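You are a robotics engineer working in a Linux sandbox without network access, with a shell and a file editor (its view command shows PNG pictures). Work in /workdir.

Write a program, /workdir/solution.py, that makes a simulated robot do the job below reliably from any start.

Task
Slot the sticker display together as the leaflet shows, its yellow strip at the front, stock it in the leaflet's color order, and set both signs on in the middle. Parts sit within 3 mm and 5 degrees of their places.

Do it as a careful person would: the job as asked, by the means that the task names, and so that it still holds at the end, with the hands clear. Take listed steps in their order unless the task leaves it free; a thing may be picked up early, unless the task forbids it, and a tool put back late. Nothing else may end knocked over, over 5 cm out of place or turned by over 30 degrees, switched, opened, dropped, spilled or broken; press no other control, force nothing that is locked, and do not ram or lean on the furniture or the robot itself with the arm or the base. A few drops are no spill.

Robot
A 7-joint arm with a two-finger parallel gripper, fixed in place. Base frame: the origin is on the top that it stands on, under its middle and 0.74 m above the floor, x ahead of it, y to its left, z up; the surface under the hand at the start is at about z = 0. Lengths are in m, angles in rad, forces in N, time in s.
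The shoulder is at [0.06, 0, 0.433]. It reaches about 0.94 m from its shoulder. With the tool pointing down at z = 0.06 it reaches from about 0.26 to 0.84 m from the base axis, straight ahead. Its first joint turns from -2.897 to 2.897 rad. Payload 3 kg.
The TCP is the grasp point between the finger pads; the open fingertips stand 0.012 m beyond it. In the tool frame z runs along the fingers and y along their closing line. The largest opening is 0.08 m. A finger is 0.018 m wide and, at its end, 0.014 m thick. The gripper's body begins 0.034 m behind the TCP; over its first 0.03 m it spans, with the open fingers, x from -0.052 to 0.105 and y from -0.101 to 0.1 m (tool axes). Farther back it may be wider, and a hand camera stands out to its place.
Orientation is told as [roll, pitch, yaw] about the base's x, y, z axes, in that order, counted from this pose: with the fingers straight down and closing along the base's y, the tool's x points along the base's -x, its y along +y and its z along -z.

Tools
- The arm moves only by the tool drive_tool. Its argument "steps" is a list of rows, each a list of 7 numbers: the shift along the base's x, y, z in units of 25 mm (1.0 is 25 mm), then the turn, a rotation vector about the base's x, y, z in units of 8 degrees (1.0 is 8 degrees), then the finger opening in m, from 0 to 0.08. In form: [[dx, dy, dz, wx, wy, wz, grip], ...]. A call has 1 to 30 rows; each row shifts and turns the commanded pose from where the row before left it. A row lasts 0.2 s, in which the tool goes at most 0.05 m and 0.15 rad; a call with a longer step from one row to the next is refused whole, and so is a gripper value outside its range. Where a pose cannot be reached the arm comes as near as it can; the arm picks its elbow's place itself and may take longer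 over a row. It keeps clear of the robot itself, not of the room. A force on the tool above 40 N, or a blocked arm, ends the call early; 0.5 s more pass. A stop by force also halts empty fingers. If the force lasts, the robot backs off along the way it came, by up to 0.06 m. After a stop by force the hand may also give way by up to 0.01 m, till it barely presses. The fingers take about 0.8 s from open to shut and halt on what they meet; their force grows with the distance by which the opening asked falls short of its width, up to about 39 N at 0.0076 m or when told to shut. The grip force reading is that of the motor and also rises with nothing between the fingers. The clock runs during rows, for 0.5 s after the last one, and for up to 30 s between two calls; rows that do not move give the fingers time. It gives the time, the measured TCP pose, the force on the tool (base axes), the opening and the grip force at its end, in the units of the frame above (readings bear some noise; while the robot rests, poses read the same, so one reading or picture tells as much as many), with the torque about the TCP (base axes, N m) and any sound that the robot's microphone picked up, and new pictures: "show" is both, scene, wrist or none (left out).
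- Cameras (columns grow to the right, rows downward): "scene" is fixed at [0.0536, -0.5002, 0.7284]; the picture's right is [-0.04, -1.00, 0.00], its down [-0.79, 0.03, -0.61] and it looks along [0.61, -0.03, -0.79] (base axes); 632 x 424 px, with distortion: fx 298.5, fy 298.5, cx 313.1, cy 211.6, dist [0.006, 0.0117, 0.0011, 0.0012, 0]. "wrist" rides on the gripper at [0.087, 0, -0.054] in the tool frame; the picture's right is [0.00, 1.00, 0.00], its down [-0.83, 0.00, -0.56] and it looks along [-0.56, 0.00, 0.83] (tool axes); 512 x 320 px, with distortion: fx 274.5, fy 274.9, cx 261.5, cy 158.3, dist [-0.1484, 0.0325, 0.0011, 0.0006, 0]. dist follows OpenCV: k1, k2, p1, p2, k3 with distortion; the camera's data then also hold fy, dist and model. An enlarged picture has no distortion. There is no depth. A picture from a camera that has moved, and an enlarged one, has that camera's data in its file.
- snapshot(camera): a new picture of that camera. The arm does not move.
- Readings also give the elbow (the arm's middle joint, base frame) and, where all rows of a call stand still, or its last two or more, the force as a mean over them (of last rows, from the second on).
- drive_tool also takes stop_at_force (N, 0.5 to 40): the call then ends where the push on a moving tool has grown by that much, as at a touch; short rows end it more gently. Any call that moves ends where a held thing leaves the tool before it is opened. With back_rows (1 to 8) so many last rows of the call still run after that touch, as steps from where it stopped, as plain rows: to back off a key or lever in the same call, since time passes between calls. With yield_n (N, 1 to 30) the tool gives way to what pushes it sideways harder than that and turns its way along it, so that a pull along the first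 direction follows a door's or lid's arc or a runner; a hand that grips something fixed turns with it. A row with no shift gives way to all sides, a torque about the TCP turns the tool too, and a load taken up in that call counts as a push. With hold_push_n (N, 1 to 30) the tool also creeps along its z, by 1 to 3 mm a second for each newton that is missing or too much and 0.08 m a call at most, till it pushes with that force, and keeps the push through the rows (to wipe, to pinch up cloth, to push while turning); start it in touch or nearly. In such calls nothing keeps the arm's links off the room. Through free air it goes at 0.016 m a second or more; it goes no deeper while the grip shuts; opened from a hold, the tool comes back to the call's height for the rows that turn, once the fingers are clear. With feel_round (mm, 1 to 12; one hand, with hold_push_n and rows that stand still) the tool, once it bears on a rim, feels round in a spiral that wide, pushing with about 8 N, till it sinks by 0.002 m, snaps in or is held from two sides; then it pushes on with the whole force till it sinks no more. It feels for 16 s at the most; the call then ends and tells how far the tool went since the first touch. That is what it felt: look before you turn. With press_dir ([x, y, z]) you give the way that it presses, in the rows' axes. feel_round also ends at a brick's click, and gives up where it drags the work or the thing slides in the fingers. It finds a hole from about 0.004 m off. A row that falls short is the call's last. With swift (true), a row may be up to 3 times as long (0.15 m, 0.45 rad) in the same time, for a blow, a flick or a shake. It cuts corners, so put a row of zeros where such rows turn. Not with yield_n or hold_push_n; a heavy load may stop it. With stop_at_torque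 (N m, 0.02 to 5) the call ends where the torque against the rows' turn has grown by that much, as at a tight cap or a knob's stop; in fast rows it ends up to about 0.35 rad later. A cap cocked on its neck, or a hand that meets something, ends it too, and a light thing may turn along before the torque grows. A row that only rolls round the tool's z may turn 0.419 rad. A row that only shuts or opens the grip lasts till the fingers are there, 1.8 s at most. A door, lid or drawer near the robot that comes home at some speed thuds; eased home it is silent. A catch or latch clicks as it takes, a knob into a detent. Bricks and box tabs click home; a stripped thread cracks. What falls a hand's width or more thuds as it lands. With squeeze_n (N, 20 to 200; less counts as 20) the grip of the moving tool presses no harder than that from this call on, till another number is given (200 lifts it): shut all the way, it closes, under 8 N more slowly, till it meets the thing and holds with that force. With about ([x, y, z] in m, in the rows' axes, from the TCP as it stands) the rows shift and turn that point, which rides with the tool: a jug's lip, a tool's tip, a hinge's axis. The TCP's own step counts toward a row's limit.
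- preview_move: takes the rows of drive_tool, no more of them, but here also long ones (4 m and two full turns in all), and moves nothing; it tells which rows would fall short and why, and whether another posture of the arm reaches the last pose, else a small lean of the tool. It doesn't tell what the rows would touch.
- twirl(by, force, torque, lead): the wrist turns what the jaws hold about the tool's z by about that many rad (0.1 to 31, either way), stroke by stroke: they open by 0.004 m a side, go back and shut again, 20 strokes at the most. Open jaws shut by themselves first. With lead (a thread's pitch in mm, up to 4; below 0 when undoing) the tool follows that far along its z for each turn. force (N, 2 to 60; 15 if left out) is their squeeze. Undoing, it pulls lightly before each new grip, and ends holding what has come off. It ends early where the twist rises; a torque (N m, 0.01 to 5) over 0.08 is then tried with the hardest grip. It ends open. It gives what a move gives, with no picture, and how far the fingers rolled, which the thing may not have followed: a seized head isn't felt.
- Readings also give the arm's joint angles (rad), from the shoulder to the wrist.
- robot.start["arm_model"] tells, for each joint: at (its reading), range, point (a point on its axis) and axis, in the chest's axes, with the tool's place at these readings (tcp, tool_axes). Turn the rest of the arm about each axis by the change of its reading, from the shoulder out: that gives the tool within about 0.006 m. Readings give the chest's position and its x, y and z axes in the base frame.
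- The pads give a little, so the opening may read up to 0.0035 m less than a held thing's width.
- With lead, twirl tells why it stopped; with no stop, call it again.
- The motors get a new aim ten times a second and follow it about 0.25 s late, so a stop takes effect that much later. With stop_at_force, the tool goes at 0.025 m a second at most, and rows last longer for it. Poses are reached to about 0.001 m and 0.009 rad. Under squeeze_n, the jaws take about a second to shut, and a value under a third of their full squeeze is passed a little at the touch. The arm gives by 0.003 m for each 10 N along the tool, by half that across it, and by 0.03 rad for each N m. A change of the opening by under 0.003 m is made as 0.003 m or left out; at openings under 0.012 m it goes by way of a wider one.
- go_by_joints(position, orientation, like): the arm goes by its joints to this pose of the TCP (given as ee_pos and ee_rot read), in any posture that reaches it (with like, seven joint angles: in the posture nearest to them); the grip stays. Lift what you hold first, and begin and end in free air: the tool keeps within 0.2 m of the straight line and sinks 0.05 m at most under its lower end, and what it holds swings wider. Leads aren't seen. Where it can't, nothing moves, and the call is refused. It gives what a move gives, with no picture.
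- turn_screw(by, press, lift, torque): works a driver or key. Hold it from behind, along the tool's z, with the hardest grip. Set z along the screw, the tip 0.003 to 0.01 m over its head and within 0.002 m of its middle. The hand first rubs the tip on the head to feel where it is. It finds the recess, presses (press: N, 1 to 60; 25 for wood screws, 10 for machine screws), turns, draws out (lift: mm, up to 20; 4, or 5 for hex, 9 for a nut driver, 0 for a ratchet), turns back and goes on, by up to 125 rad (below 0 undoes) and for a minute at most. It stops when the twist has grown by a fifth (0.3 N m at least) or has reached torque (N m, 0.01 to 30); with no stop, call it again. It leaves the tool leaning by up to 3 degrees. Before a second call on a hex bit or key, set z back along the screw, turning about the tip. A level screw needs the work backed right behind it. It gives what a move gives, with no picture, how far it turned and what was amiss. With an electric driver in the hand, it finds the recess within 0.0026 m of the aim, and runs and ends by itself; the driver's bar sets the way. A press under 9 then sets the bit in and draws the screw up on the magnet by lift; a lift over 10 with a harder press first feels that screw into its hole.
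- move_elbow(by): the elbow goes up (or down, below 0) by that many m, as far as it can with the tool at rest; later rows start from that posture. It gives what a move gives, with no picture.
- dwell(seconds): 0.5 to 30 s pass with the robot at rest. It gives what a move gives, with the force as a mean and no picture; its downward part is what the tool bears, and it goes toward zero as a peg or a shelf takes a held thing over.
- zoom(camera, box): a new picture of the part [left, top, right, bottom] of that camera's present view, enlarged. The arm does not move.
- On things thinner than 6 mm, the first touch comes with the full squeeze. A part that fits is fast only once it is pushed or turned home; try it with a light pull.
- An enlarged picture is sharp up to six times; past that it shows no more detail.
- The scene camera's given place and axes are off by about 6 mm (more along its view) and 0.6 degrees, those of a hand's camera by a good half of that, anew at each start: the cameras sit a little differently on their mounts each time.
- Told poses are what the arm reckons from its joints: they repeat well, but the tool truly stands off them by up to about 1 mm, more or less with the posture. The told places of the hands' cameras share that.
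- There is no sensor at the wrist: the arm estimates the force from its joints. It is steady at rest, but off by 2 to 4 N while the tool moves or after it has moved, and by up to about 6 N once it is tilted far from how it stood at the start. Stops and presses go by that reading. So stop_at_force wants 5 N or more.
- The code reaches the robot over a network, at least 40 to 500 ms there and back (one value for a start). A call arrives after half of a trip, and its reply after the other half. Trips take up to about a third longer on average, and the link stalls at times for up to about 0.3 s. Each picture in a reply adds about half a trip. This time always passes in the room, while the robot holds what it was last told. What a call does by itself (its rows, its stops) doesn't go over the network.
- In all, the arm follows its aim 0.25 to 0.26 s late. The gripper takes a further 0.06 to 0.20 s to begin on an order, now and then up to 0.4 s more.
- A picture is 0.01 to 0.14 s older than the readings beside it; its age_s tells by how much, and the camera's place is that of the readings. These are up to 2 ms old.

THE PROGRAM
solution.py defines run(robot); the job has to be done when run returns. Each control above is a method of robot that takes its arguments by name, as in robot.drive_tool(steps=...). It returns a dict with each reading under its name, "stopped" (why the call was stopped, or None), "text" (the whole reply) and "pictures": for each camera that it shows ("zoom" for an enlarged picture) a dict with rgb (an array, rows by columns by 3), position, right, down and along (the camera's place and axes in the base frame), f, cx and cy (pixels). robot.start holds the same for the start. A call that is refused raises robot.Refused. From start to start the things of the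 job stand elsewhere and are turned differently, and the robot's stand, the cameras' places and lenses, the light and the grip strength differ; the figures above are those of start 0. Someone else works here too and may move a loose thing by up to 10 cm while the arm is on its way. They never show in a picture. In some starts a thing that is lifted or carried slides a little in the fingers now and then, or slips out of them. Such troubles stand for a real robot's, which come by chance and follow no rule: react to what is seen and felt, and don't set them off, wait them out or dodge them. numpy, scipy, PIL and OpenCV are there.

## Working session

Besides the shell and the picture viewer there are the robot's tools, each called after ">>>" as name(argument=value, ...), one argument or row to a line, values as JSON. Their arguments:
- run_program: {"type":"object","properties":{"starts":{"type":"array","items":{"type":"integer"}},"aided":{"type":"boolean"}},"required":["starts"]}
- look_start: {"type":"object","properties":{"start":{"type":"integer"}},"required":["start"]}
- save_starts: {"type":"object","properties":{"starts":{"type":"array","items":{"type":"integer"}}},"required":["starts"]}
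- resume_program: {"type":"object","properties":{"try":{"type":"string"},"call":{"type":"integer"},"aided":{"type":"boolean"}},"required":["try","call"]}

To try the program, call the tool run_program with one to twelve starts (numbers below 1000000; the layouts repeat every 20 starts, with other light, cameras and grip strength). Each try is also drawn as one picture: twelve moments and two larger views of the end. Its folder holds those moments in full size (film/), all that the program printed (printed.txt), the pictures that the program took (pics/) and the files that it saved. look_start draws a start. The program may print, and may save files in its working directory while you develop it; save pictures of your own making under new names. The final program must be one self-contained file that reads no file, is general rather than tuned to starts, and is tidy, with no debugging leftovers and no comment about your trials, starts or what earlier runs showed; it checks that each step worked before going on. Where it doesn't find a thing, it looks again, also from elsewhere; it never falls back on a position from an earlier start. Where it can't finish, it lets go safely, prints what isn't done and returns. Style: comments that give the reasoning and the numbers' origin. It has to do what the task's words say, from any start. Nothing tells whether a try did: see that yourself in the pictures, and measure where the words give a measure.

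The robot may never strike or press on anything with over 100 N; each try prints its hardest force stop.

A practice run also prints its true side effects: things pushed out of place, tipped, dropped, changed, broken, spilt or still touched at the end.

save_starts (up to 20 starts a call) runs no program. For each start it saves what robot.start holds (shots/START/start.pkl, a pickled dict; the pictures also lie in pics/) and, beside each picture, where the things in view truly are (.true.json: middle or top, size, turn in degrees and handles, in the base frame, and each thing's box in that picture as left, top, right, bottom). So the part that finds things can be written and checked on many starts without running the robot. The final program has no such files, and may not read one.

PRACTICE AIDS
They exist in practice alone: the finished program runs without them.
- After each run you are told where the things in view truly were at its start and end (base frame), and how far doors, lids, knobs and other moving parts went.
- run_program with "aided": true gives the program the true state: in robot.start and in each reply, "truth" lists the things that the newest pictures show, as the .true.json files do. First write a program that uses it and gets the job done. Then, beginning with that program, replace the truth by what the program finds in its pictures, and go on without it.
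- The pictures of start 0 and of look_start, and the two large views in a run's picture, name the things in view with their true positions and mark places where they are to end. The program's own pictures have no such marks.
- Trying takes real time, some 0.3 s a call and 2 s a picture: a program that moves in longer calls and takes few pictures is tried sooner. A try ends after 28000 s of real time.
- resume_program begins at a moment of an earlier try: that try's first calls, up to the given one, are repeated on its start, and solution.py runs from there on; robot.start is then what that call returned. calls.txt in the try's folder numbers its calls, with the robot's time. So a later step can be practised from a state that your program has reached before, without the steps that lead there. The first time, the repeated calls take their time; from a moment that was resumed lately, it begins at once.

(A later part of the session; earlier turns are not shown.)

```bash
cd /workdir; cat src/40_arm.py src/45_parts.py
```

```text
# ----------------------------------------------------------------------------
# The arm
# ----------------------------------------------------------------------------

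DOWN = np.diag([-1.0, 1.0, -1.0])     # the tool's axes where ee_rot reads zero
ROW_SHIFT, ROW_TURN = 0.025, 8 * DEG  # the units of a row of drive_tool
TIP = 0.012                           # the fingertips stand this far beyond the TCP
OPEN = 0.08


class Trouble(Exception):
    """A step did not work; the message says what was seen or felt."""


@functools.lru_cache
def hand_blocks(gap):
    """The hand as blocks (low and high corner, tool frame), measured in side views of it."""
    inner = gap / 2 / MM
    finger = [((-9, inner, -6), (9, inner + 14.5, 12)),         # pad and tip
              ((-10, inner + 6, -11), (10, inner + 18.5, -6)),  # the slant above it
              ((-10, inner + 8, -16), (10, inner + 22.5, -11)),
              ((-11, inner + 8, -34), (11, inner + 26.5, -16))]
    blocks = finger + [((x0, -y1, z0), (x1, -y0, z1)) for (x0, y0, z0), (x1, y1, z1) in finger]
    blocks += [((-24, -102, -60), (24, 102, -34)),              # body
               ((-33, -104, -130), (33, 104, -60)),
               ((-53, -45, -93), (-26, 45, -55)),               # housing behind it
               ((69, -14, -91), (106, 14, -54)),                # camera
               ((30, -7, -106), (80, 7, -70)),                  # its stalk
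               ((-60, -60, -280), (60, 60, -105))]              # wrist
    return np.array(blocks, float) * MM


def lowest(tools, blocks):
    """The height of each block's lowest corner, for one tool pose or many."""
    up = tools[..., None, 2, :3]
    return tools[..., None, 2, 3] + np.minimum(up * blocks[:, 0], up * blocks[:, 1]).sum(-1)


@functools.cache
def fingers_shape(gap):
    """The fingers (gap in mm) and the body as the hand camera sees them: they hide things, and the
    rim of each black pad is a landmark on the tool."""
    shape = Shape("white", 1000.0)
    for low, high in hand_blocks(gap * MM)[:9] / MM:
        shape.solid(corners_of(low - [1, 0.4, 0], high + [0, 0.4, 0]))
    shape.edge_step = 0.2
    for out in (EY, -EY):
        corner = 9 * EX + (gap / 2 + 9.4) * out + 9.4 * EZ
        shape.edge(corner - EZ, corner - 14 * EZ, EX, EX, bright=out)
        shape.edge(corner - out, corner - 9 * out, EX, EX, bright=EZ)
    return shape


def lean_of(T):
    return np.arccos(np.clip(-T[..., 2, 2], -1, 1))


def yaw_of(T):
    """What is left of a tool pose without its lean: a turn about the vertical."""
    return np.arctan2(-T[..., 1, 0] - T[..., 0, 1], T[..., 1, 1] - T[..., 0, 0])


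def tool_pose(position, lean=(0, 0, 0), yaw=0.0):
    return frame(position, Rotation.from_rotvec(lean).as_matrix() @ turn(EZ, yaw)[:3, :3] @ DOWN)


class Kinematics:
    """The chain that robot.start describes. It only sorts out poses that the arm can't take."""

    def __init__(self, start):
        model, chest = start["arm_model"], np.array(start["chest position"])
        self.at = np.array(model["at"])
        self.low, self.high = np.array(model["range"]).T
        self.middle = (self.low + self.high) / 2
        self.points = np.array(model["point"]) + chest
        self.axes = unit(model["axis"])
        self.tool = frame(model["tcp"] + chest, Rotation.from_matrix(np.transpose(model["tool_axes"])).as_matrix())
        self.shoulder = self.points[1]
        wrist = apply(inverse(self.tool), self.points[5])
        self.wrist_back, self.wrist_aside = -wrist[2], np.linalg.norm(wrist[:2])
        folded = self.at + (np.arange(7) == 3) * (self.high[3] - 0.1 - self.at[3])
        self.nearest = np.linalg.norm(self.forward(folded[None])[1][0, 5] - self.shoulder)

    def forward(self, joints):
        """Tool poses, and each joint's point and axis, for rows of joint angles."""
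        R, t = np.tile(np.eye(3), (len(joints), 1, 1)), np.zeros((len(joints), 3))
        points, axes = [], []
        for i, (point, axis) in enumerate(zip(self.points, self.axes)):
            points.append(R @ point + t)
            axes.append(R @ axis)
            R = R @ Rotation.from_rotvec(np.outer(joints[:, i] - self.at[i], axis)).as_matrix()
            t = points[-1] - R @ point
        tools = np.tile(np.eye(4), (len(joints), 1, 1))
        tools[:, :3, :3], tools[:, :3, 3] = R @ self.tool[:3, :3], R @ self.tool[:3, 3] + t
        return tools, np.stack(points, 1), np.stack(axes, 1)

    def wrist_turn(self, T):
        """The last joint's angle for this pose, roughly; it has no wrap inside its range."""
        angle = np.arctan2(T[..., 1, 3] - self.shoulder[1], T[..., 0, 3] - self.shoulder[0]) - yaw_of(T)
        return self.middle[6] + (angle - self.middle[6] + np.pi) % (2 * np.pi) - np.pi

    def solve(self, poses, spare=0.06):
        """Joint angles with the elbow up, and whether each pose is reached, spare rad off the stops."""
        poses = np.array(poses)
        joints = np.array([[heading(T[:3, 3] - self.shoulder), 0.5, 0, 1.9, 0, 0.7, self.wrist_turn(T)]
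                           for T in poses])
        low, high = self.low + spare, self.high - spare
        low[3] = 0.5    # the arm is straight at 0.47: beyond that the elbow would snap through
        for k in range(40):
            tools, points, axes = self.forward(joints)
            spin = Rotation.from_matrix(poses[:, :3, :3] @ tools[:, :3, :3].transpose(0, 2, 1)).as_rotvec()
            error = np.c_[poses[:, :3, 3] - tools[:, :3, 3], 0.2 * spin]
            reached = np.linalg.norm(error, axis=1) < 0.001
            if reached.all():
                break
            J = np.concatenate([np.cross(axes, tools[:, None, :3, 3] - points), 0.2 * axes], 2)
            ease = np.where((joints <= low) | (joints >= high), 0.2, 1.0) * [1, 1, 0.3, 1, 0.6, 1, 1]
            J = J * ease[:, :, None]
            damped = J.transpose(0, 2, 1) @ J + (2e-3 if k < 8 else 5e-5) * np.eye(6)
            step = ease * (J @ np.linalg.solve(damped, error[:, :, None]))[:, :, 0]
            step *= np.minimum(1, 0.4 / np.maximum(abs(step).max(1, keepdims=True), 1e-9))
            joints = np.clip(joints + step, low, high)
        return joints, reached

    def eased(self, T, most=45 * DEG):
        """Near its own base the arm can't fold enough for an upright hand: this leans it outward as far as needed."""
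        out = unit((T[:3, 3] - self.shoulder) * [1, 1, 0])
        for lean in np.arange(0, np.clip(most, 0.01, 45 * DEG), 1.5 * DEG):
            axes = turn(np.cross(EZ, out), lean)[:3, :3] @ T[:3, :3]
            wrist = T[:3, 3] - self.wrist_back * axes[:, 2] - self.wrist_aside * unit(out - (out @ axes[:, 2]) * axes[:, 2])
            if np.linalg.norm(wrist - self.shoulder) > self.nearest:
                break
        return frame(T[:3, 3], axes)

    def swing(self, A, B, step=0.03):
        """Poses on the way from A to B, turning the way that keeps the last joint in its range."""
        ends = [np.r_[T[:3, 3], unit(np.cross(-EZ, T[:3, 2])) * lean_of(T), self.wrist_turn(T)] for T in (A, B)]
        change = ends[1] - ends[0]
        count = 1 + int(max(np.linalg.norm(change[:3]), 0.25 * np.linalg.norm(change[3:])) / step)
        return [tool_pose(e[:3], e[3:6], heading(e[:3] - self.shoulder) - e[6])
                for e in np.linspace(*ends, count + 1)[1:]]


class Arm:
    """Moves in the base frame, on top of drive_tool's relative rows."""

    def __init__(self, robot):
        self.robot = robot
        self.chain = Kinematics(robot.start)
        self.grip = OPEN
        self.offset = np.zeros(3)     # from the readings to where the pictures put the hand
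        self.read(robot.start)
        # Rows add to the commanded pose, which no reading tells. The hand stands up to 0.5 mm off it, anew
        # after each move, so rows reckoned from the readings would add that error to the next one.
        self.aim = self.told

    def read(self, reading):
        self.reading = reading
        self.told = frame(reading["ee_pos"], Rotation.from_euler("xyz", reading["ee_rot"]).as_matrix() @ DOWN)
        self.pose = shift(*self.offset) @ self.told

    @property
    def gap(self):
        return self.reading["finger_gap"]

    @property
    def commanded(self):
        return shift(*self.offset) @ self.aim

    def drive(self, ends, **options):
        """One call, with a row for each of these poses (as the readings would tell them)."""
        legs = list(itertools.pairwise([self.aim, *ends]))
        rows = [[*(B[:3, 3] - A[:3, 3]) / ROW_SHIFT, *Rotation.from_matrix(B[:3, :3] @ A[:3, :3].T).as_rotvec() / ROW_TURN,
                 self.grip] for A, B in legs]
        self.read(self.robot.drive_tool(steps=np.array(rows).tolist(), **options))
        stopped = self.reading["stopped"]
        if not stopped:
            self.aim = ends[-1]
        elif "row's line" in stopped:
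            spots = [between(A, B, share) for A, B in legs for share in np.linspace(0, 1, 6)]
            self.aim = min(spots, key=lambda T: np.linalg.norm((T - self.told)[:3, 3]))
        else:
            self.aim = self.told
        return stopped

    def follow(self, path, pace=0.045, spin=0.14, **options):
        """Goes through these poses at so many m and rad a row, at most. Returns why it stopped, or None."""
        ends, feeling = [self.aim], "stop_at_force" in options
        path = shift(*-self.offset) @ np.array(path)
        for T, following in itertools.zip_longest(path, path[1:]):
            last = ends[-1]
            need = (np.array(apart(last, T)) / [pace, spin]).max()
            # In free air, a corner gets a row's end but a gentle bend needn't.
            if feeling or following is None or need > 0.5 or (
                    need > 0.02 and unit((T - last)[:3, 3]) @ unit((following - T)[:3, 3]) < 0.95):
                ends += [between(last, T, share) for share in np.linspace(0, 1, 2 + int(need))[1:]]
        for first in range(1, len(ends), 30):
            if self.drive(ends[first:first + 30], **options):
                return self.reading["stopped"]
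        if not feeling:     # the readings slowly correct the aim; twice their scatter off, they overrule it
            off = (np.array(apart(self.aim, self.told)) / [0.0008, 0.007]).max()
            self.aim = between(self.aim, self.told, max(0.2, 1 - 1 / max(off, 1)))
        return None

    def set_grip(self, opening, **options):
        self.grip = float(np.clip(opening, 0, OPEN))
        self.drive([self.aim], **options)

    def unwind(self):
        """Takes the plainest posture for the present pose: the elbow straight over the line to the hand."""
        with contextlib.suppress(self.robot.Refused):
            self.read(self.robot.go_by_joints(position=self.reading["ee_pos"], orientation=self.reading["ee_rot"],
                                              like=[0, 0, 0, 2.0, 0, 0.8, 0]))
            self.aim = self.told


# ----------------------------------------------------------------------------
# The parts: where each goes, how it may be gripped, and the way in
# ----------------------------------------------------------------------------

class Grasp(collections.namedtuple("Grasp", "tool width cost roll face", defaults=[0.0, None])):
    """The tool's pose in the part's frame, once the fingers are shut.

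    roll (rad, about the tool's x): the hand comes down leaning to one side, and the pads tip the part
    over by that much as they close. face: of a plate that is held by its edges, the normal toward the hand.
    """

    def leaving(self, pose):
        """The shift that takes the open fingertips off the edges of a plate at this pose."""
        return np.eye(4) if self.face is None else frame(0.015 * pose[:3, :3] @ self.face)

    def over(self, pose, back=0.0):
        """The tool as it is about to grip the part at this pose, or so far back: as straight up as the gripped faces allow."""
        across = (pose @ self.tool)[:3, 1]
        return shift(*back * unit(EZ - across[2] * across)) @ pose @ self.tool @ turn(EX, self.roll)

    @property
    def gap(self):
        """Wide enough to clear the part. Under 12 mm the fingers would swing wider on their way."""
        return max(self.width + 0.006, 0.0122)

    @property
    def entry_gap(self):
        return self.gap + 2.5 * TIP * abs(np.tan(self.roll))


class Way(collections.namedtuple("Way", "points rims nudges")):
    """How a part comes down to a place, in mm from there and in the display's axes.

    points: x, y, z and maybe a tilt about x (degrees). They keep it off what is beside it for as long as can be.
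    rims: the heights at which it may land on something. nudges: the shifts to try then, each both ways.
    """

    def frames(self, top=np.inf):
        """The ends of the rows from this height on. The arm stops 0.25 s late and gives by 1 mm for 2.6 N,
        so near a rim and at the bottom it goes 1.3 mm a row: that keeps a touch near 10 N."""
        points = np.array([(*point, 0)[:4] for point in self.points[::-1]], float)
        heights = [*points[:, 2], *(rim + 1.8 - 1.3 * k for rim in (*self.rims, 0) for k in range(6))]
        z = np.unique(np.minimum(heights, top))[::-1]
        x, y, _, tilt = (np.interp(z, points[:, 2], column) for column in points.T)
        return twist(np.c_[x * MM, y * MM, z * MM, np.outer(tilt * DEG, EX)])


STRAIGHT_DOWN = Way([(0, 0, 8)], (5, -5), ())     # onto the mat, from 7 mm too early to 10 mm too late
INTO_HOLDER = Way([(0, 0, 15)], [10], np.outer((1.2, 2.4, 3.6, 4.8), EY))     # it has 1.8 mm to spare


def grasps_at(spot, closing, width, angles=(0,), ahead=0, cost=0.0, inward=-EZ):
    """Grasps from above (or along inward), swung by these angles (degrees) about the closing line, with
    the camera on either side. The TCP lies at the spot (mm), or so far from it toward the camera."""
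    grasps = []
    for angle, y in itertools.product(angles, (closing, -closing)):
        z = apply(turn(closing, angle * DEG), inward)
        x = np.cross(y, z)
        grasps.append(Grasp(frame((spot + ahead * x) * MM, np.transpose([x, y, z])), width * MM, cost))
    return grasps


def box_grasps():
    """Across each pair of faces and from all round, so that a box that lies can be fetched and stood up.
    With the TCP 4.5 mm under its top, the fingertips just clear the rail behind a pocket. Over its broad
    face the TCP stays 1.5 mm outside, or leaning fingertips would reach the table."""
    grasps, half = [], np.array([23, 8.5, 32])
    for closing, outward, inset in itertools.product(np.eye(3), itertools.product((-1, 0, 1), repeat=3), (4.5, 1)):
        outward = np.array(outward)
        spot = 32 * EZ + outward * (half - [inset, -1.5, inset])
        if outward.any() and not outward @ closing and (inset > 1 or not outward[1]) and (outward[1] or not closing[2]):
            # Whatever leaves less of the pads on the box costs.
            cost = 0.5 * (inset == 1) + 0.1 * (abs(outward).sum() > 1) + 0.8 * abs(outward[1]) + 0.3 * closing[2]
            grasps += grasps_at(spot, closing, 2 * half @ closing, range(-45, 46, 15), cost=cost, inward=-unit(outward))
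    return grasps


def dip(angle):
    """How far (mm) the fingertips' lowest corner is under the TCP, with the hand swung by so many degrees."""
    return 12 * np.cos(angle * DEG) + 9 * abs(np.sin(angle * DEG))


def clear_of(shape, grasps):
    """Those grasps that keep the hand's body off the part."""
    return [grasp for grasp in grasps
            if distances_to_blocks(apply(inverse(grasp.tool), shape.skin), hand_blocks(grasp.width)[8:]).min() > 0.003]


def along_top(shape, height, width, offsets, angles=(0,), ahead=0):
    """Grasps across a part's top edge, the fingertips as deep as with the upright TCP at this height."""
    return clear_of(shape, [grasp for x, angle in itertools.product(offsets, angles) for grasp in grasps_at(
        x * EX + (height - 12 + dip(angle)) * EZ, EY, width, [angle], ahead, abs(x) / 50)])


def by_edges(shape, spots, closing, width, angles=(0, -25, 25, -45, 45)):
    """Grasps for a part that has fallen on its face, at these x and z: the fingertips 15 mm deep, or 0.8 mm
    off the floor. The angles count toward the part's top, or else toward its right end. Swung by 45 degrees
    one way as it picks and the other way as it puts, the hand turns the part through a right angle."""
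    grasps, thickness = [], shape.size[1] / MM
    for face, (x, z), angle in itertools.product((EY, -EY), spots, angles):
        spot = x * EX + z * EZ + face * (max(0.8, thickness - 15) - thickness / 2 + dip(angle))
        swing = angle * np.cross(closing, face).sum()
        grasps += [grasp._replace(face=face if thickness < 15 else None) for grasp in grasps_at(
            spot, closing, width, [swing], cost=0.5 + np.linalg.norm(spot - shape.middle / MM) / 100, inward=-face)]
    return clear_of(shape, grasps)


def rough_grasps(part, floor):
    """For a part that leans on something: level grasps across it, wherever it is narrow enough."""
    points, grasps = apply(part.pose, part.shape.skin) / MM, []
    for along in unit(part.pose[:3, :3].T * [1, 1, 0])[abs(part.pose[2, :3]) < 0.7]:
        closing, stations = np.cross(EZ, along), points @ along
        for station, angle in itertools.product(np.arange(stations.min() + 9, stations.max() - 8, 12), (0, -25, 25)):
            slab = points[abs(stations - station) < 9]
            top = slab[:, 2].max()
            slab = slab[slab[:, 2] > top - 25]
            sides = slab[np.argsort(slab @ closing)[[0, -1]]]
            tips = max(min(sides[:, 2].min() - 4, top - 15), floor / MM + 0.8)
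            spot = station * along + (sides @ closing).mean() * closing + (tips + dip(angle)) * EZ
            grasps += grasps_at(spot, closing, np.ptp(sides @ closing), [angle], cost=abs(station - stations.mean()) / 50)
    return clear_of(part.shape, [grasp._replace(tool=inverse(part.pose) @ grasp.tool) for grasp in grasps if grasp.gap < OPEN])


def stance(shape, turned):
    """The shape so turned, with its middle above the origin and its underside at zero."""
    return shift(*-apply(turned, shape.middle)[:2], -apply(turned, shape.vertices)[:, 2].min()) @ turned


UPRIGHT = np.eye(4)
ON_FACE, ON_END = ([turn(axis, np.pi / 2), turn(-axis, np.pi / 2)] for axis in (EX, EY))


class Part(Thing):
    """A piece of the kit.

    place: where it ends, in the display's frame (mm). turns: the ways round that it may sit there (degrees).
    holder: what it first stands in. firm: whether it bears the gripper's full squeeze.
    """

    def __init__(self, name, shape, grasps, place=None, way=None, turns=(0, 180), holder=None, firm=False):
        super().__init__(name, shape)
        self.grasps, self.place, self.way, self.turns, self.firm = grasps, place, way, turns, firm
        self.holder = holder and Thing("holder", holder)
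        self.falls = [ON_FACE[0], ON_END[0]]    # how else it may come to rest, but for what looks alike
        self.rests = [UPRIGHT, *ON_FACE]        # how it may be set down on its way
        self.may_lie = False    # whether to reckon with those falls
        self.twin = None        # turns it into a pose that only its print, notches or holes tell from its own
        self.holes = None       # a shape of those holes alone
        self.bother = 3         # what it costs, in carries, to move it out of the way
        self.carrier = None     # the rail that a sign sits on
        self.in_doubt = False   # whether it needs a close look before it is gripped
        self.placed = False
        self.last_seen = None   # where it was when it was lost from sight

    @property
    def upright(self):
        return self.pose[2, 2] > 0.99

    @property
    def stances(self):
        return [stance(self.shape, turned) for turned in [UPRIGHT] + self.falls * self.may_lie]

    def turned_over(self, axis, angle):
        return frame(self.shape.middle) @ turn(axis, angle * DEG) @ frame(-self.shape.middle)


NUDGES = (0.6 * EY, 0.6 * EX, 1.2 * EY, 1.2 * EX)


def step(name, tier):
    """One that has fallen on its face is stood on its end first, and from there laid on its holes."""
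    height = RISE * (tier + 1)
    shape, offsets = step_shape(height), (0, -15, 15, -30, 30, -45, 45)
    grasps = along_top(shape, height - 3, 23.7, offsets, (-45, *range(-40, 41, 10), 45))
    # Between the robot's slab and the leaflet, a step may leave the hand no room unless that leans aside.
    grasps += [grasp._replace(roll=roll * DEG, cost=grasp.cost + 1 + abs(roll) / 10) for roll in (-20, -12, 12, 20)
               for grasp in along_top(shape, height - 3, 23.7, (0, -20, 20, -40, 40), range(-30, 31, 15))]
    grasps += by_edges(shape, [(x, height / 2) for x in (0, -25, 25, -45, 45, -63, 63)], EZ, height)
    way = Way([(0, 3 * tier, RISE + 4), (0, 3 * tier, PEG_HEIGHT + 5), (0, 0, PEG_HEIGHT + 3)], [PEG_HEIGHT], NUDGES)
    part = Part(name, shape, grasps, (0, PEG_Y[tier], 0), way, firm=True)
    part.rests += ON_END
    if not tier:        # it is square in section
        part.twin, part.holes = part.turned_over(EX, 90), step_shape(height, holes_only=True)
    return part


def side(name, sign):
    """It is gripped in its tall half, as low as the hand's body allows over the top. A push on its far end
    would swivel it between the pads, so it dips its back corner into the slot first (by 2.5 mm, at 3 degrees),
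    and the slot then guides the rest."""
    shape, grasps = side_shape(), grasps_at(22 * EX + 76 * EZ, EY, 6)
    # If it has fallen on its back edge: across its stairs. If on its face: between a riser and the back edge.
    grasps += clear_of(shape, grasps_at(np.array([-6, 0, 46]), EY, 6, (-25, -45, -65), cost=1))
    for tier in (1, 2, 3):
        riser = RAIL_Y[tier] - 8
        grasps += by_edges(shape, [((riser + 50) / 2, 19 + RISE * tier)], EX, 50 - riser)
    way = Way([(3 * sign, -1.5, SLOT_DEPTH + 2 * RISE + 6, -3), (3 * sign, -1.5, 16, -3), (0, -1.5, 14, -3),
               (0, -1.5, 8.5, -3), (0, 0.3, 6.5, -3), (0, 0.3, 3)], (SLOT_DEPTH + 2.5, 5),
              (0.6 * EX, 1.2 * EX, 1.2 * EY, 1.8 * EX))
    part = Part(name, shape, grasps, (sign * SIDE_X, 0, -SLOT_DEPTH), way, [90], holder_shape(70), True)
    part.falls = [*ON_FACE, ON_END[0]]
    part.rests = [UPRIGHT, *part.falls]
    return part


def rail(name, tier):
    """The fingertips stay over its holder (10 mm high). Off the middle, the camera sees its near end.
    One that has fallen on its face is stood on its end in a holder, and taken from there by its upper corner."""
    height, grip = (46, 42) if tier == 3 else (22, 24)
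    shape = rail_shape(height)
    grasps = (along_top(shape, grip, 5, (0, -20, 20, -40, 40), range(-30, 31, 10), ahead=12)
              + along_top(shape, height - 2, 5, [-72], [-45]) + along_top(shape, height - 2, 5, [72], [45])
              + by_edges(shape, [(x, height / 2) for x in (0, -30, 30, -58, 58, -80, 80, -89, 89)], EZ, height))
    part = Part(name, shape, grasps, (0, RAIL_Y[tier], min(tier, 2) * RISE),
                Way([(0, 0, height + 4)], (height, height / 2), NUDGES), holder=holder_shape(118), firm=True)
    part.twin = part.turned_over(EY, 180)
    return part


def frame_parts():
    """In the leaflet's order."""
    return [step("low step", 0), step("high step", 1), side("left side", -1), side("right side", 1),
            *map(rail, ("front rail", "middle rail", "rear rail", "back panel"), range(4))]


def signs():
    # The small sign is gripped by its ends: across it, the hand's body would meet the back panel.
    shape, swings, nudges = sign_shape("red", 10, 36, 31, (22.5, 10, 10)), range(-40, 41, 20), np.outer((0.5, 1, 1.5, 2), EY)
    grasps = (grasps_at(31 * EZ, EX, 36, swings) + grasps_at(35 * EZ, EX, 36, swings, cost=0.3)
              + grasps_at(35 * EZ, EY, 3, swings, cost=0.3) + by_edges(shape, [(0, 22)], EX, 36, (0, 45)))
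    small = Part("small sign", shape, grasps, (0, RAIL_Y[0], 22 - 10), Way([(0, 0, 13)], [10], nudges))
    # If the header has fallen, only its foot fits between the fingers. Leaning, they just pass the board
    # as they pick it up, and just clear the mat as they stand it there.
    shape = sign_shape("amber", 16, 130, 81, (53, 94, 30))
    grasps = (along_top(shape, 76, 3, (0, -20, 20), range(-30, 31, 10))
              + by_edges(shape, [(0, 8)], EX, 30, [0]) + by_edges(shape, [(0, 15.5)], EX, 30, [45]))
    header = Part("header sign", shape, grasps, (0, RAIL_Y[3], 94 - 16), Way([(0, 2, 38), (0, 2, 21), (0, 0, 19)], [16], nudges))
    return small, header


def boxes():
    grasps = box_grasps()
    stock = {colour: Part(colour + " box", box_shape(colour), grasps) for colour in BOX_COLOURS}
    for box in stock.values():
        box.may_lie, box.twin, box.bother = True, box.turned_over(EY, 180), 1.5
        box.rests += ON_END
    return stock


def assign(box, row, column):
    """Gives a box its place. Rows count from the front and columns from the left; a row is stocked from the right."""
    # A row has 5 mm to spare, and most of that is kept for the last box to go in. A sign's foot reaches
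    # 1.6 mm into the middle of the front pocket and of the back one, so those rows stand off it.
    box.place = ((column - 1) * BOX_PITCH + (0.2, 0.8, 0.4)[column], (RAIL_Y[row] + RAIL_Y[row + 1]) / 2 + 0.6 * (1 - row), row * RISE)
    # It passes its neighbour's top at 64 mm, the side and the rail behind it at 46, the rail before it at 22.
    x, y = -2.5 * (column > 0), -1.5 + 0.6 * (row == 2)
    inward = EX if column == 0 else -EX
    box.way = Way([(-2.5, y, 68), (-2.5, y, 53), (x, y, 50), (x, y, 32), (x, 0, 28), (x, 0, 15), (0, 0, 10)],
                  (46, 22), (inward, EY, 2 * inward))
    return box
```

```bash
cd /workdir; cat src/50_bench.py
```

```text
# ----------------------------------------------------------------------------
# The bench: what is known to be where, and moving and looking without touching it
# ----------------------------------------------------------------------------

WHOLE = (0, 0, 512, 320)          # the hand camera's whole picture,
PAST_FINGERS = (64, 0, 448, 240)  # and the part that the fingers leave free
CLOSE_UP = (128, 40, 384, 200)
# A find's merit is its colours' agreement plus the share of its edges found, so 2 at best.
SURE, GOOD, LIKELY, POOR = 1.3, 1.1, 0.9, 0.65
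# The median colours of the mat, the base and the leaflet, in the palette's terms.
USUAL = {"mat": (63, 80, 103), "wood": (170, 134, 90), "white": (147, 147, 140)}


def within(centre, radius, floor):
    """That floor, cut down to a disc."""
    return lambda points: np.where(np.linalg.norm((points - centre)[..., :2], axis=-1) < radius, floor(points), np.nan)


class BareMat:
    """A map of where the mat has been seen bare. The signs' stands are known by this alone."""
    CELL = 0.005

    def __init__(self, mat):
        self.mat = mat
        self.corner = mat.shape.corners[0, :2] + self.CELL / 2
        self.votes = np.zeros(np.round(mat.shape.size[:2] / self.CELL).astype(int))

    def points(self, cells):
        return apply(self.mat.pose, np.c_[self.corner + self.CELL * cells, np.zeros(len(cells))])

    def cells(self, points):
        cells = np.round((apply(inverse(self.mat.pose), points)[..., :2] - self.corner) / self.CELL).astype(int)
        return tuple(np.moveaxis(np.clip(cells, 0, np.array(self.votes.shape) - 1), -1, 0))

    def add(self, view, things):
        cells = np.argwhere(np.isfinite(self.votes))
        pixels = view.project(self.points(cells))
        shown = view.shows(pixels, 2)
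        x, y = pixels[shown].astype(int).T
        hidden = np.any([np.isfinite(view.shadow(thing)[y // 2, x // 2]) for thing in things + [view.hand]], axis=0)
        self.votes[tuple(cells[shown].T)] += (2 * view.likeness("mat")[y, x] - 1) * ~hidden

    def free_poses(self, shape, resting, things, appeal):
        """For every 30 degrees, the four best poses in this stance on bare mat. Each comes with its
        merit: its room (m) plus the appeal of its spot."""
        free = self.votes > 0
        free[[0, -1]] = free[:, [0, -1]] = False
        for thing in things:
            free[self.cells(apply(thing.pose, thing.shape.skin))] = False
        distance = distance_transform_edt(free) * self.CELL
        spots = self.points(2 * np.argwhere(free[::2, ::2]))
        body = np.r_[shape.corners, shape.corners[0] + shape.size * scatter(30, 3)]
        poses = []
        for yaw in range(0, 360, 30):
            turned = turn(EZ, yaw * DEG) @ resting
            room = distance[self.cells(spots[:, None] + apply(turned, body))].min(1)
            merit = np.where(room > 0.009, np.minimum(room, 0.04) + appeal(spots), -np.inf)
            for _ in range(4):
                if np.isfinite(merit.max(initial=-np.inf)):
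                    spot = spots[merit.argmax()]
                    poses.append((frame(spot) @ turned, merit.max()))
                    merit[np.linalg.norm(spots - spot, axis=1) < 0.08] = -np.inf
        return poses


class Obstacles:
    """The skins of some things, as one cloud of points."""
    FAR = 0.02

    def __init__(self, things):
        skins = [apply(thing.pose, thing.shape.skin) for thing in things]
        self.things, self.points = things, np.concatenate(skins)
        self.owners = np.repeat(np.arange(len(things)), [len(skin) for skin in skins])

    def distances(self, pose, blocks):
        """How far each thing is from these blocks, given in this frame. FAR stands for more."""
        points = apply(inverse(pose), self.points)
        near = ((points > blocks[:, 0].min(0) - self.FAR) & (points < blocks[:, 1].max(0) + self.FAR)).all(1)
        distances = np.full(len(self.things), self.FAR)
        np.minimum.at(distances, self.owners[near], distances_to_blocks(points[near], blocks))
        return distances


class Bench:
    def __init__(self, robot):
        self.robot, self.arm = robot, Arm(robot)
        self.camera = Camera()
        self.mount = inverse(self.arm.pose) @ View(robot.start["pictures"]["wrist"], self.camera).told
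        self.sightings = []       # pairs of the tool's and the camera's told poses
        self.base, self.leaflet = Thing("base", base_shape()), Thing("leaflet", leaflet_shape())
        self.mat, self.table = Thing("mat", mat_shape()), Thing("table", table_shape())
        self.pedestal = Thing("pedestal", pedestal_shape(), np.eye(4))
        self.parts, self.holders = [], []
        self.bare = BareMat(self.mat)
        self.held, self.held_by, self.held_gap, self.taken_from = None, None, 0.0, None
        self.grasp = None         # the tool's pose in the held part's frame
        self.mishaps = []         # tool poses at which a step went wrong
        self.unseen = 0.305       # how high a thing may be that stands unseen: at first, a leaning A3 sheet

    def things(self, *but):
        return [t for t in [self.pedestal, self.base, self.leaflet] + self.holders + self.parts
                if t.pose is not None and t not in but]

    def backdrop(self, *but):
        return self.things(*but) + [self.table] * (self.table.pose is not None)

    @property
    def level(self):
        """The mat's top."""
        return self.base.pose[2, 3] - BASE_HEIGHT * MM

    @property
    def ceiling(self):
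        """The hand travels above all that is loose."""
        return max([self.unseen] + [part.top + 0.02 for part in self.parts
                                    if not (part.pose is None or part.placed or part is self.held)])

    @property
    def facing(self):
        """The heading of the display's x, in degrees; a look from its front goes 90 more."""
        return heading(self.base.pose[:3, 0]) / DEG

    def on_mat(self, points, margin=0.0):
        return (abs(apply(inverse(self.mat.pose), points)[..., :2]) < self.mat.shape.size[:2] / 2 + margin).all(-1)

    # ---- clearances

    def headroom(self, tool, gap):
        """How far the hand is above the mat or the table. All but the fingers are known less well, by 4 mm."""
        corners = apply(tool, [corners_of(*block) for block in hand_blocks(gap)])
        floor = 0.0 if self.mat.pose is None else self.level - MAT_HEIGHT * MM * ~self.on_mat(corners, 0.01)
        return ((corners[..., 2] - floor).min(1) - 0.004 * (np.arange(len(corners)) >= 8)).min()

    def is_free(self, tool, obstacles):
        """Whether the hand and its load have 15 mm all round at this pose."""
        bodies = [(tool, hand_blocks(max(self.arm.gap, self.arm.grip)))]
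        if self.held:
            bodies.append((tool @ inverse(self.grasp), self.held.shape.corners[None, [0, -1]]))
        return all(obstacles.distances(*body).min() > 0.015 for body in bodies)

    def underside(self, tool):
        """The height of the lowest point of the hand or its load."""
        heights = lowest(tool, hand_blocks(OPEN))
        if self.held:
            heights = np.r_[heights, lowest(tool @ inverse(self.grasp), self.held.shape.corners[None, [0, -1]])]
        return heights.min()

    def aloft(self, tool, extra=0.0):
        """This pose, raised if need be till the hand and its load are above the ceiling."""
        for _ in range(2):
            tool = self.arm.chain.eased(shift(z=max(0, self.ceiling + extra - self.underside(tool))) @ tool)
        return tool

    def column(self, tool, height):
        """Poses on the way straight up from this one. Any lean sets in so slowly that the ends of a load stay off the floor."""
        return [self.arm.chain.eased(shift(z=z) @ tool, (z - 0.01) / 0.1)
                for z in np.linspace(0, height, 2 + int(height / 0.02))[1:]]

    # ---- moving

    def lowered(self, poses, obstacles, first, last):
        """A way across that has been let down as far as there is room, so that a load that slips has no far fall.
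        It rises and falls only once, and keeps above the first and the last height at its ends."""
        heights = []
        for tool in poses:
            drop, most = 0.0, self.underside(tool) - self.level - 0.028     # the signs' stands are 20 mm high
            while drop < most and self.is_free(shift(z=-min(drop + 0.012, most)) @ tool, obstacles):
                drop = min(drop + 0.012, most)
            heights.append(tool[2, 3] - drop)
        heights = maximum_filter1d([first, *heights, last], 3)[1:-1]
        heights = np.minimum(np.maximum.accumulate(heights), np.maximum.accumulate(heights[::-1])[::-1])
        return [self.arm.chain.eased(shift(z=z - tool[2, 3]) @ tool) for z, tool in zip(heights, poses)]

    def route(self, goal):
        """A path through free air: up, across and down. None if there is none."""
        arm, obstacles = self.arm, Obstacles(self.things(self.held))
        for extra, detour in itertools.product((0, 0.04, 0.09, 0.2), (False, True)):
            up, over = self.aloft(arm.pose, extra), self.aloft(goal, extra)
            across = arm.chain.swing(up, over, 0.02)
            if detour:      # by way of an easy pose: upright, at middle reach
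                middle = across[len(across) // 2]
                via = tool_pose(0.55 * unit(middle[:3, 3] * [1, 1, 0]) + middle[2, 3] * EZ, yaw=yaw_of(middle))
                across = arm.chain.swing(up, via, 0.02) + arm.chain.swing(via, over, 0.02)
            across = [self.aloft(T) for T in across]
            if not all(self.is_free(T, obstacles) for T in across if min(apart(T, up)[0], apart(T, over)[0]) > 0.03):
                continue
            ways = [[up] + across]
            if self.held and all(part.pose is not None for part in self.parts):
                ways.insert(0, self.lowered(ways[0], obstacles, arm.pose[2, 3], goal[2, 3]))
            for way in ways:
                if arm.chain.solve(way + [goal], 0.03)[1].all():
                    rise, fall = (self.column(end, (top - end)[2, 3]) for end, top in ((arm.pose, way[0]), (goal, way[-1])))
                    return rise + way[1:] + fall[::-1] + [goal]
        return None

    def move(self, path, **options):
        """Follows a path that should be free."""
        stopped = self.arm.follow(path, **options)
        self.check_hold()
        distance, angle = apart(self.arm.pose, path[-1])
        if distance > 0.004 or angle > 0.04:
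            raise Trouble(f"the arm fell {distance / MM:.0f} mm and {angle / DEG:.0f} degrees short ({stopped})")

    def travel(self, goal):
        path = self.route(goal)
        if path is None:
            raise Trouble("there is no free way to where the hand should go")
        self.move(path, pace=0.03 if self.held else 0.045)

    def unwind(self):
        """Row by row, the arm's first and third joints can wind up against each other till one meets its stop.
        High over the middle of its reach there is room to undo that."""
        if abs(self.arm.reading["joint angles"][2]) > 0.9 and not self.held:
            self.arm.follow(self.route(tool_pose((0.55, 0, 0.45))) or [self.arm.pose])
            if self.arm.pose[2, 3] > 0.44:
                self.arm.unwind()

    def check_hold(self):
        if self.held:
            self.held.pose = self.arm.pose @ inverse(self.grasp)
            if self.arm.gap < 0.5 * self.held_gap:
                self.lose(self.held)
                raise Trouble("it slipped out of the fingers")

    def lose(self, part):
        part.last_seen, part.pose, part.placed = part.middle * [1, 1, 0] + 0.03 * EZ, None, False
        part.may_lie = True
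        if part is self.held:
            self.held = None

    # ---- looking

    def snap(self, box=WHOLE):
        picture = self.robot.zoom(camera="wrist", box=list(box))["pictures"]["zoom"]
        view = View(picture, self.camera, Thing("hand", fingers_shape(round(self.arm.gap / MM * 2) / 2)))
        self.sightings.append((self.arm.told, view.told))
        # The hand settles by up to 0.5 mm after a move's last reading; the camera's place is newer.
        view.hand.pose = self.arm.pose = view.told @ inverse(self.mount)
        self.check_hold()
        return view

    def look_at(self, point, azimuth, elevation, distance, box=PAST_FINGERS):
        """A view of a point, from as near the given direction (degrees) as the arm can manage; or None."""
        # The box's middle lies this far off the optical axis (row 158, 275 px a radian).
        dip = ((box[1] + box[3]) / 2 - 158) / 275
        options = sorted(itertools.product(range(-150, 181, 30), (elevation, 56, 75, 88), (0, 0.08)),
                         key=lambda o: abs(o[0]) + 2 * abs(o[1] - elevation) + 300 * o[2])
        tools = []
        for swerve, steep, farther in options:
            eye = frame(point) @ turn(EZ, (azimuth + swerve + 90) * DEG) @ turn(EX, (90 + steep) * DEG)
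            tools.append(eye @ shift(z=-distance - farther) @ turn(EX, dip) @ inverse(self.mount))
        self.unwind()
        obstacles = Obstacles(self.things(self.held))
        for tool, reached in zip(tools, self.arm.chain.solve(tools, 0.15)[1]):
            fit_for_it = reached and np.allclose(tool, self.aloft(tool))
            if fit_for_it and all(self.is_free(T, obstacles) for T in [tool] + self.column(tool, 0.2)):
                if path := self.route(tool):
                    self.arm.follow(path)
                    return self.snap(box)
        return None

    def find_base(self):
        """Looks where the scene camera sees the mat, then all over the arm's reach."""
        scene = View(self.robot.zoom(camera="scene", box=[0, 0, 632, 424])["pictures"]["zoom"], Camera())
        blue = scene.on_level(np.argwhere(scene.bluest())[:, ::-1], 0.0)
        blue = blue[(abs(np.linalg.norm(blue, axis=1) - 0.6) < 0.35) & (blue[:, 0] > 0.15)]
        spots = [np.median(blue, axis=0)] if len(blue) > 200 else []
        spots += [apply(turn(EZ, angle * DEG), 0.55 * EX) for angle in (0, -30, 30, -60, 60)]
        for spot in spots:
            view = self.look_at(spot, heading(spot) / DEG, 75, 0.5, WHOLE)
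            if view and view.bluest().mean() > 0.05:
                self.camera.gain = np.median(view.rgb[view.bluest()], axis=0) / USUAL["mat"]
                # The table and the floor are wooden, too, so the search keeps to the mat.
                sides = ConvexHull(view.on_level(np.argwhere(view.bluest())[:, ::-1], 0.0)[:, :2]).equations
                merit, pose = search(self.base, [view], [], [stance(self.base.shape, np.eye(4))], lambda points: np.where(
                    (points[..., :2] @ sides[:, :2].T + sides[:, 2] < 0).all(-1), 0.008, np.nan), 0.008)
                if merit > SURE:
                    self.base.pose = frame(pose[:3, 3]) @ turn(EZ, heading(pose[:3, 0]))
                    return view
        raise Trouble("the base was not found")

    def balance(self, views):
        """The three large things serve as a colour chart, but for channels that the camera cuts off."""
        chart = (self.mat, self.base, self.leaflet)
        shown = np.array([np.median(np.concatenate([
            view.rgb[::2, ::2][np.isfinite(view.shadow(thing)) & (view.likeness(thing.shape.colour)[::2, ::2] > 0.5)]
            for view in views]), axis=0) for thing in chart])
        self.camera.gain = np.average(shown / [USUAL[thing.shape.colour] for thing in chart], 0, shown < 245)

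    def calibrate(self, views):
        """The base stands still, so views of it from several sides tell how the camera sits on the hand."""
        # The camera's told place is the tool's plus the mount, which turns with the hand, plus up to 1 mm that doesn't.
        tools, eyes = np.transpose(self.sightings, (1, 0, 2, 3))
        system = np.r_[np.c_[np.concatenate(tools[:, :3, :3]), np.tile(np.eye(3), (len(tools), 1))], 0.3 * np.eye(6)[3:]]
        mount, self.arm.offset = np.linalg.lstsq(system, np.r_[(eyes - tools)[:, :3, 3].ravel(), 0, 0, 0], None)[0].reshape(2, 3)
        self.mount = frame(mount, Rotation.from_matrix((inverse(tools) @ eyes)[:, :3, :3]).mean().as_matrix())
        for view in views:
            view.hand.pose = view.told @ inverse(self.mount)
        loose = [0.004] * 3 + [0.007] * 3       # twice what the robot's maker gives
        spread = [0.01, 0.01, 0.01, 0, 0, 0.03]
        fit([self.base], views, self.things(self.base), self.base.pose, spread, (12, 9, 6, 4, 3), loose)
        share, _ = fit([self.base], views, self.things(self.base), self.base.pose, spread, (14, 9, 5, 3, 2, 2), loose, True)
        if share < 0.6:
            raise Trouble("the views of the base do not agree")

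    def around(self, x, y, z=0.0):
        return apply(self.base.pose, (x, y, z))

    def sweep(self, turned=0):
        """Views that take in the mat and a margin round it: from the front, and toward both ends."""
        views = []
        for x, azimuth, elevation in ((-0.2, 60, 78), (-0.12, 90, 65), (0.16, 90, 72), (0.27, 0, 62), (0.3, 130, 80)):
            views.append(self.look_at(self.around(x, 0.03), self.facing + azimuth + turned, elevation, 0.44))
        return [view for view in views if view]

    def survey(self):
        views = [self.find_base()] + self.sweep()
        self.calibrate(views)
        for azimuth in (90, 0, 180, 270):
            views += filter(None, [self.look_at(self.around(0, 0.1), self.facing + azimuth, 56, 0.5, WHOLE)])
            for thing, leaning, lean, slack in ((self.mat, 0, 0, 0.003), (self.leaflet, -30, 0.05, 0.007)):
                if thing.pose is None:
                    merit, pose = search(thing, views, self.things(), [stance(thing.shape, turn(EX, leaning * DEG))],
                                         within(self.base.middle, 0.6, lambda points: self.level - slack / 2), slack, lean)
                    thing.pose = pose if merit > LIKELY else None
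            if self.mat.pose is not None and self.leaflet.pose is not None:
                break
        else:
            raise Trouble("the mat or the leaflet was not found")
        self.mat.pose = self.table.pose = frame([*self.mat.pose[:2, 3], self.level]) @ turn(EZ, heading(self.mat.pose[:3, 0]))
        self.balance(views)
        self.unseen = 0.135       # the tallest part stands 0.111 m high
        close = [self.look_at(self.base.middle, self.facing + azimuth, elevation, 0.28, WHOLE)
                 for azimuth, elevation in ((90, 50), (0, 80), (-90, 70))]
        views += filter(None, close)
        self.calibrate(views)
        return views

    def read_leaflet(self):
        """The colours in the leaflet's view from above: rows from the front, columns from the left."""
        cells = np.array([[PLAN_MIDDLE + PLAN_SCALE * np.array([(column - 1) * BOX_PITCH + dx, 0, (row - 1) * 24.5 + dz])
                           for dx in (-12, -4, 4, 12) for dz in (-2, 2)] for row in range(3) for column in range(3)]) * MM
        azimuth = heading(self.leaflet.pose[:3, 1]) / DEG
        votes = np.zeros((9, 9))
        for swerve, elevation in ((0, 65), (-40, 75), (40, 56), (0, 85)):
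            view = self.look_at(apply(self.leaflet.pose, PLAN_MIDDLE * MM), azimuth + swerve, elevation, 0.33, (160, 60, 352, 180))
            if view:
                sheet = Thing("leaflet", self.leaflet.shape, self.leaflet.pose)
                fit([sheet], [view], self.things(self.leaflet), sheet.pose, [0.003] * 3 + [0.005] * 3, (8, 5, 3, 2))
                points = apply(sheet.pose, cells.reshape(-1, 3))
                pixels = view.project(points)
                seen = view.shows(pixels, 1)
                for thing in self.things(self.leaflet):
                    seen &= np.isinf(thing.hit(view.pose[:3, 3], view.rays(pixels)))
                x, y = np.round(pixels * seen[:, None]).astype(int).T
                votes += np.transpose([(view.likeness(c)[y, x] * seen).reshape(9, -1).mean(1) for c in BOX_COLOURS])
                cell, colour = linear_sum_assignment(-votes)
                # One cell may be hidden: it takes the colour that is left.
                if (votes[cell, colour] > 0.4).sum() >= 8:
                    return np.array(BOX_COLOURS)[colour].reshape(3, 3)
        raise Trouble("the leaflet's colour order could not be read")

    def floor(self, points):
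        """The height of what a loose part rests on here: the table, the mat or the base. The leaflet's
        drawings are in the parts' colours, so what seems to be in it or behind it doesn't count."""
        x, y, _ = np.moveaxis(apply(inverse(self.leaflet.pose), points * [1, 1, 0]), -1, 0)
        on_base = (abs(apply(inverse(self.base.pose), points)[..., :2]) < self.base.shape.size[:2] / 2).all(-1)
        height = self.level + MM * (BASE_HEIGHT * on_base - MAT_HEIGHT * ~self.on_mat(points))
        return np.where(self.on_mat(points, 0.2) & ((abs(x) > 0.21) | (y < 0)), height, np.nan)

    def tell_from_twin(self, part, views):
        """Turns a pose into its twin if the views say so. Returns whether they leave no doubt."""
        if part.twin is None or not part.may_lie:
            return True
        poses, others = np.array([part.pose, part.pose @ part.twin]), self.backdrop(part)
        if part.holes:      # proof is a quarter of their rims
            rims = [np.concatenate([edge_offsets(view, Thing("holes", part.holes, pose), others, 3)[2] for view in views])
                    for pose in poses]
            proofs = np.array([((abs(rim) < 2).sum() + 3) / (len(rim) + 10) for rim in rims]) / 0.25
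        else:               # proof is half a box's white ring, or both of a rail's notches
            proofs = sum(Evidence(view, part.shape, others).weigh(poses, 600)[0] for view in views) / (270 * MM ** 2)
        if np.ptp(proofs) > 1:
            part.pose = poses[proofs.argmax()]
        return np.ptp(proofs) > 1

    def haunt(self, part):
        """The floor on which a part is sought: all of it, or that round where it was last seen."""
        return self.floor if part.last_seen is None else within(part.last_seen, 0.25, self.floor)

    def settle(self, part, pose, views):
        """Takes a find in one of the part's stances as its pose."""
        part.pose, part.last_seen = pose, None
        if not (part.carrier and part.upright):     # a stand may raise a sign; else the floor pins the depth
            part.pose = shift(z=self.floor(part.middle) - part.bottom) @ pose
            fit([part], views, self.backdrop(part), frame(part.middle), [0.004, 0.004, 0, 0, 0, 0.03], (5, 3, 2, 2))

    def seek(self, part, views, least=LIKELY, stances=None):
        """Searches these views for a loose part, and keeps its pose if the find has that much merit."""
        merit, pose = search(part, views, self.backdrop(part), stances or part.stances, self.haunt(part))
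        if merit > least:
            self.settle(part, pose, views)
            # From afar, the small sign covers too few pixels to be sure of.
            part.in_doubt = not (self.tell_from_twin(part, views) and part.upright and merit > SURE and part.shape.size[0] > 0.04)
        return merit > least

    def stray_colour(self, part, views):
        """The spots at which these views show the part's colour though no known thing accounts for it."""
        spots = [np.zeros((0, 3))]
        for view in views:
            patch = (Evidence(view, part.shape, self.backdrop()).votes[0] > 0.5).astype(np.uint8)
            pixels = 2 * np.argwhere(cv2.erode(patch, np.ones((5, 5), np.uint8))[::2, ::2])[:, ::-1]
            spots.append(view.on_level(pixels, self.level + 0.02))
        spots = np.concatenate(spots)
        return spots[np.isfinite(self.haunt(part)(spots))]

    def study(self, part, spot):
        """Looks closely, from three sides, at a part that may lie anyhow near this spot, or lean on something.
        Returns whether it was made out."""
        looks = [self.look_at(spot, heading(spot) / DEG + swerve, 60, 0.28, CLOSE_UP) for swerve in (0, 120, -120)]
        return self.judge(part, spot, [view for view in looks if view])

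    def judge(self, part, spot, views):
        """Plain resting is the likeliest, so any other pose has to fit the views clearly better."""
        others, floor = self.backdrop(part), within(spot, 0.1, self.floor)

        def rated(pose):
            return (0, None) if pose is None else (merit_by_view(part, pose, views, others), pose)

        resting, pose = rated(search(part, views, others, part.stances, floor)[1])
        finds = [(GOOD, None)]
        if part.pose is not None and views:
            refine(part, views, others, frame(part.shape.middle), [0.002] * 3 + [0.02] * 3, [0.005] * 3 + [0.1] * 3)
            finds.append(rated(part.pose))
        if max(resting, finds[-1][0]) < 1.65:
            finds.append(rated(search(part, views, others, part.stances, lambda points: floor(points) + 0.03, 0.035, tumbled=True)[1]))
        merit, part.pose = max(finds, key=lambda find: find[0])
        if resting > max(merit - 0.1, GOOD):
            self.settle(part, pose, views)
        if part.pose is not None:
            self.tell_from_twin(part, views)
        part.in_doubt, part.last_seen = False, part.last_seen if part.pose is None else None
        return part.pose is not None

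    def find_parts(self, views):
        """Sure finds come first, and the larger of two look-alikes before the smaller, lest one take the other's place."""
        parts = sorted(self.parts, key=lambda part: -len(part.shape.specks) * part.shape.speck_area)
        for turned in (0, 60):
            views = views if not turned else self.sweep(turned)
            for sure, part in itertools.product((True, False), parts):
                if part.pose is None:
                    self.seek(part, views, *((SURE, part.stances[:1]) if sure else ()))
            for view in views:
                self.bare.add(view, self.things())
            if all(part.pose is not None for part in parts):
                break
        for part in parts:
            if part.holder and part.pose is not None:
                part.holder.pose = frame([*part.pose[:2, 3], self.level]) @ turn(EZ, heading(part.pose[:3, 0]))
                self.holders.append(part.holder)
```

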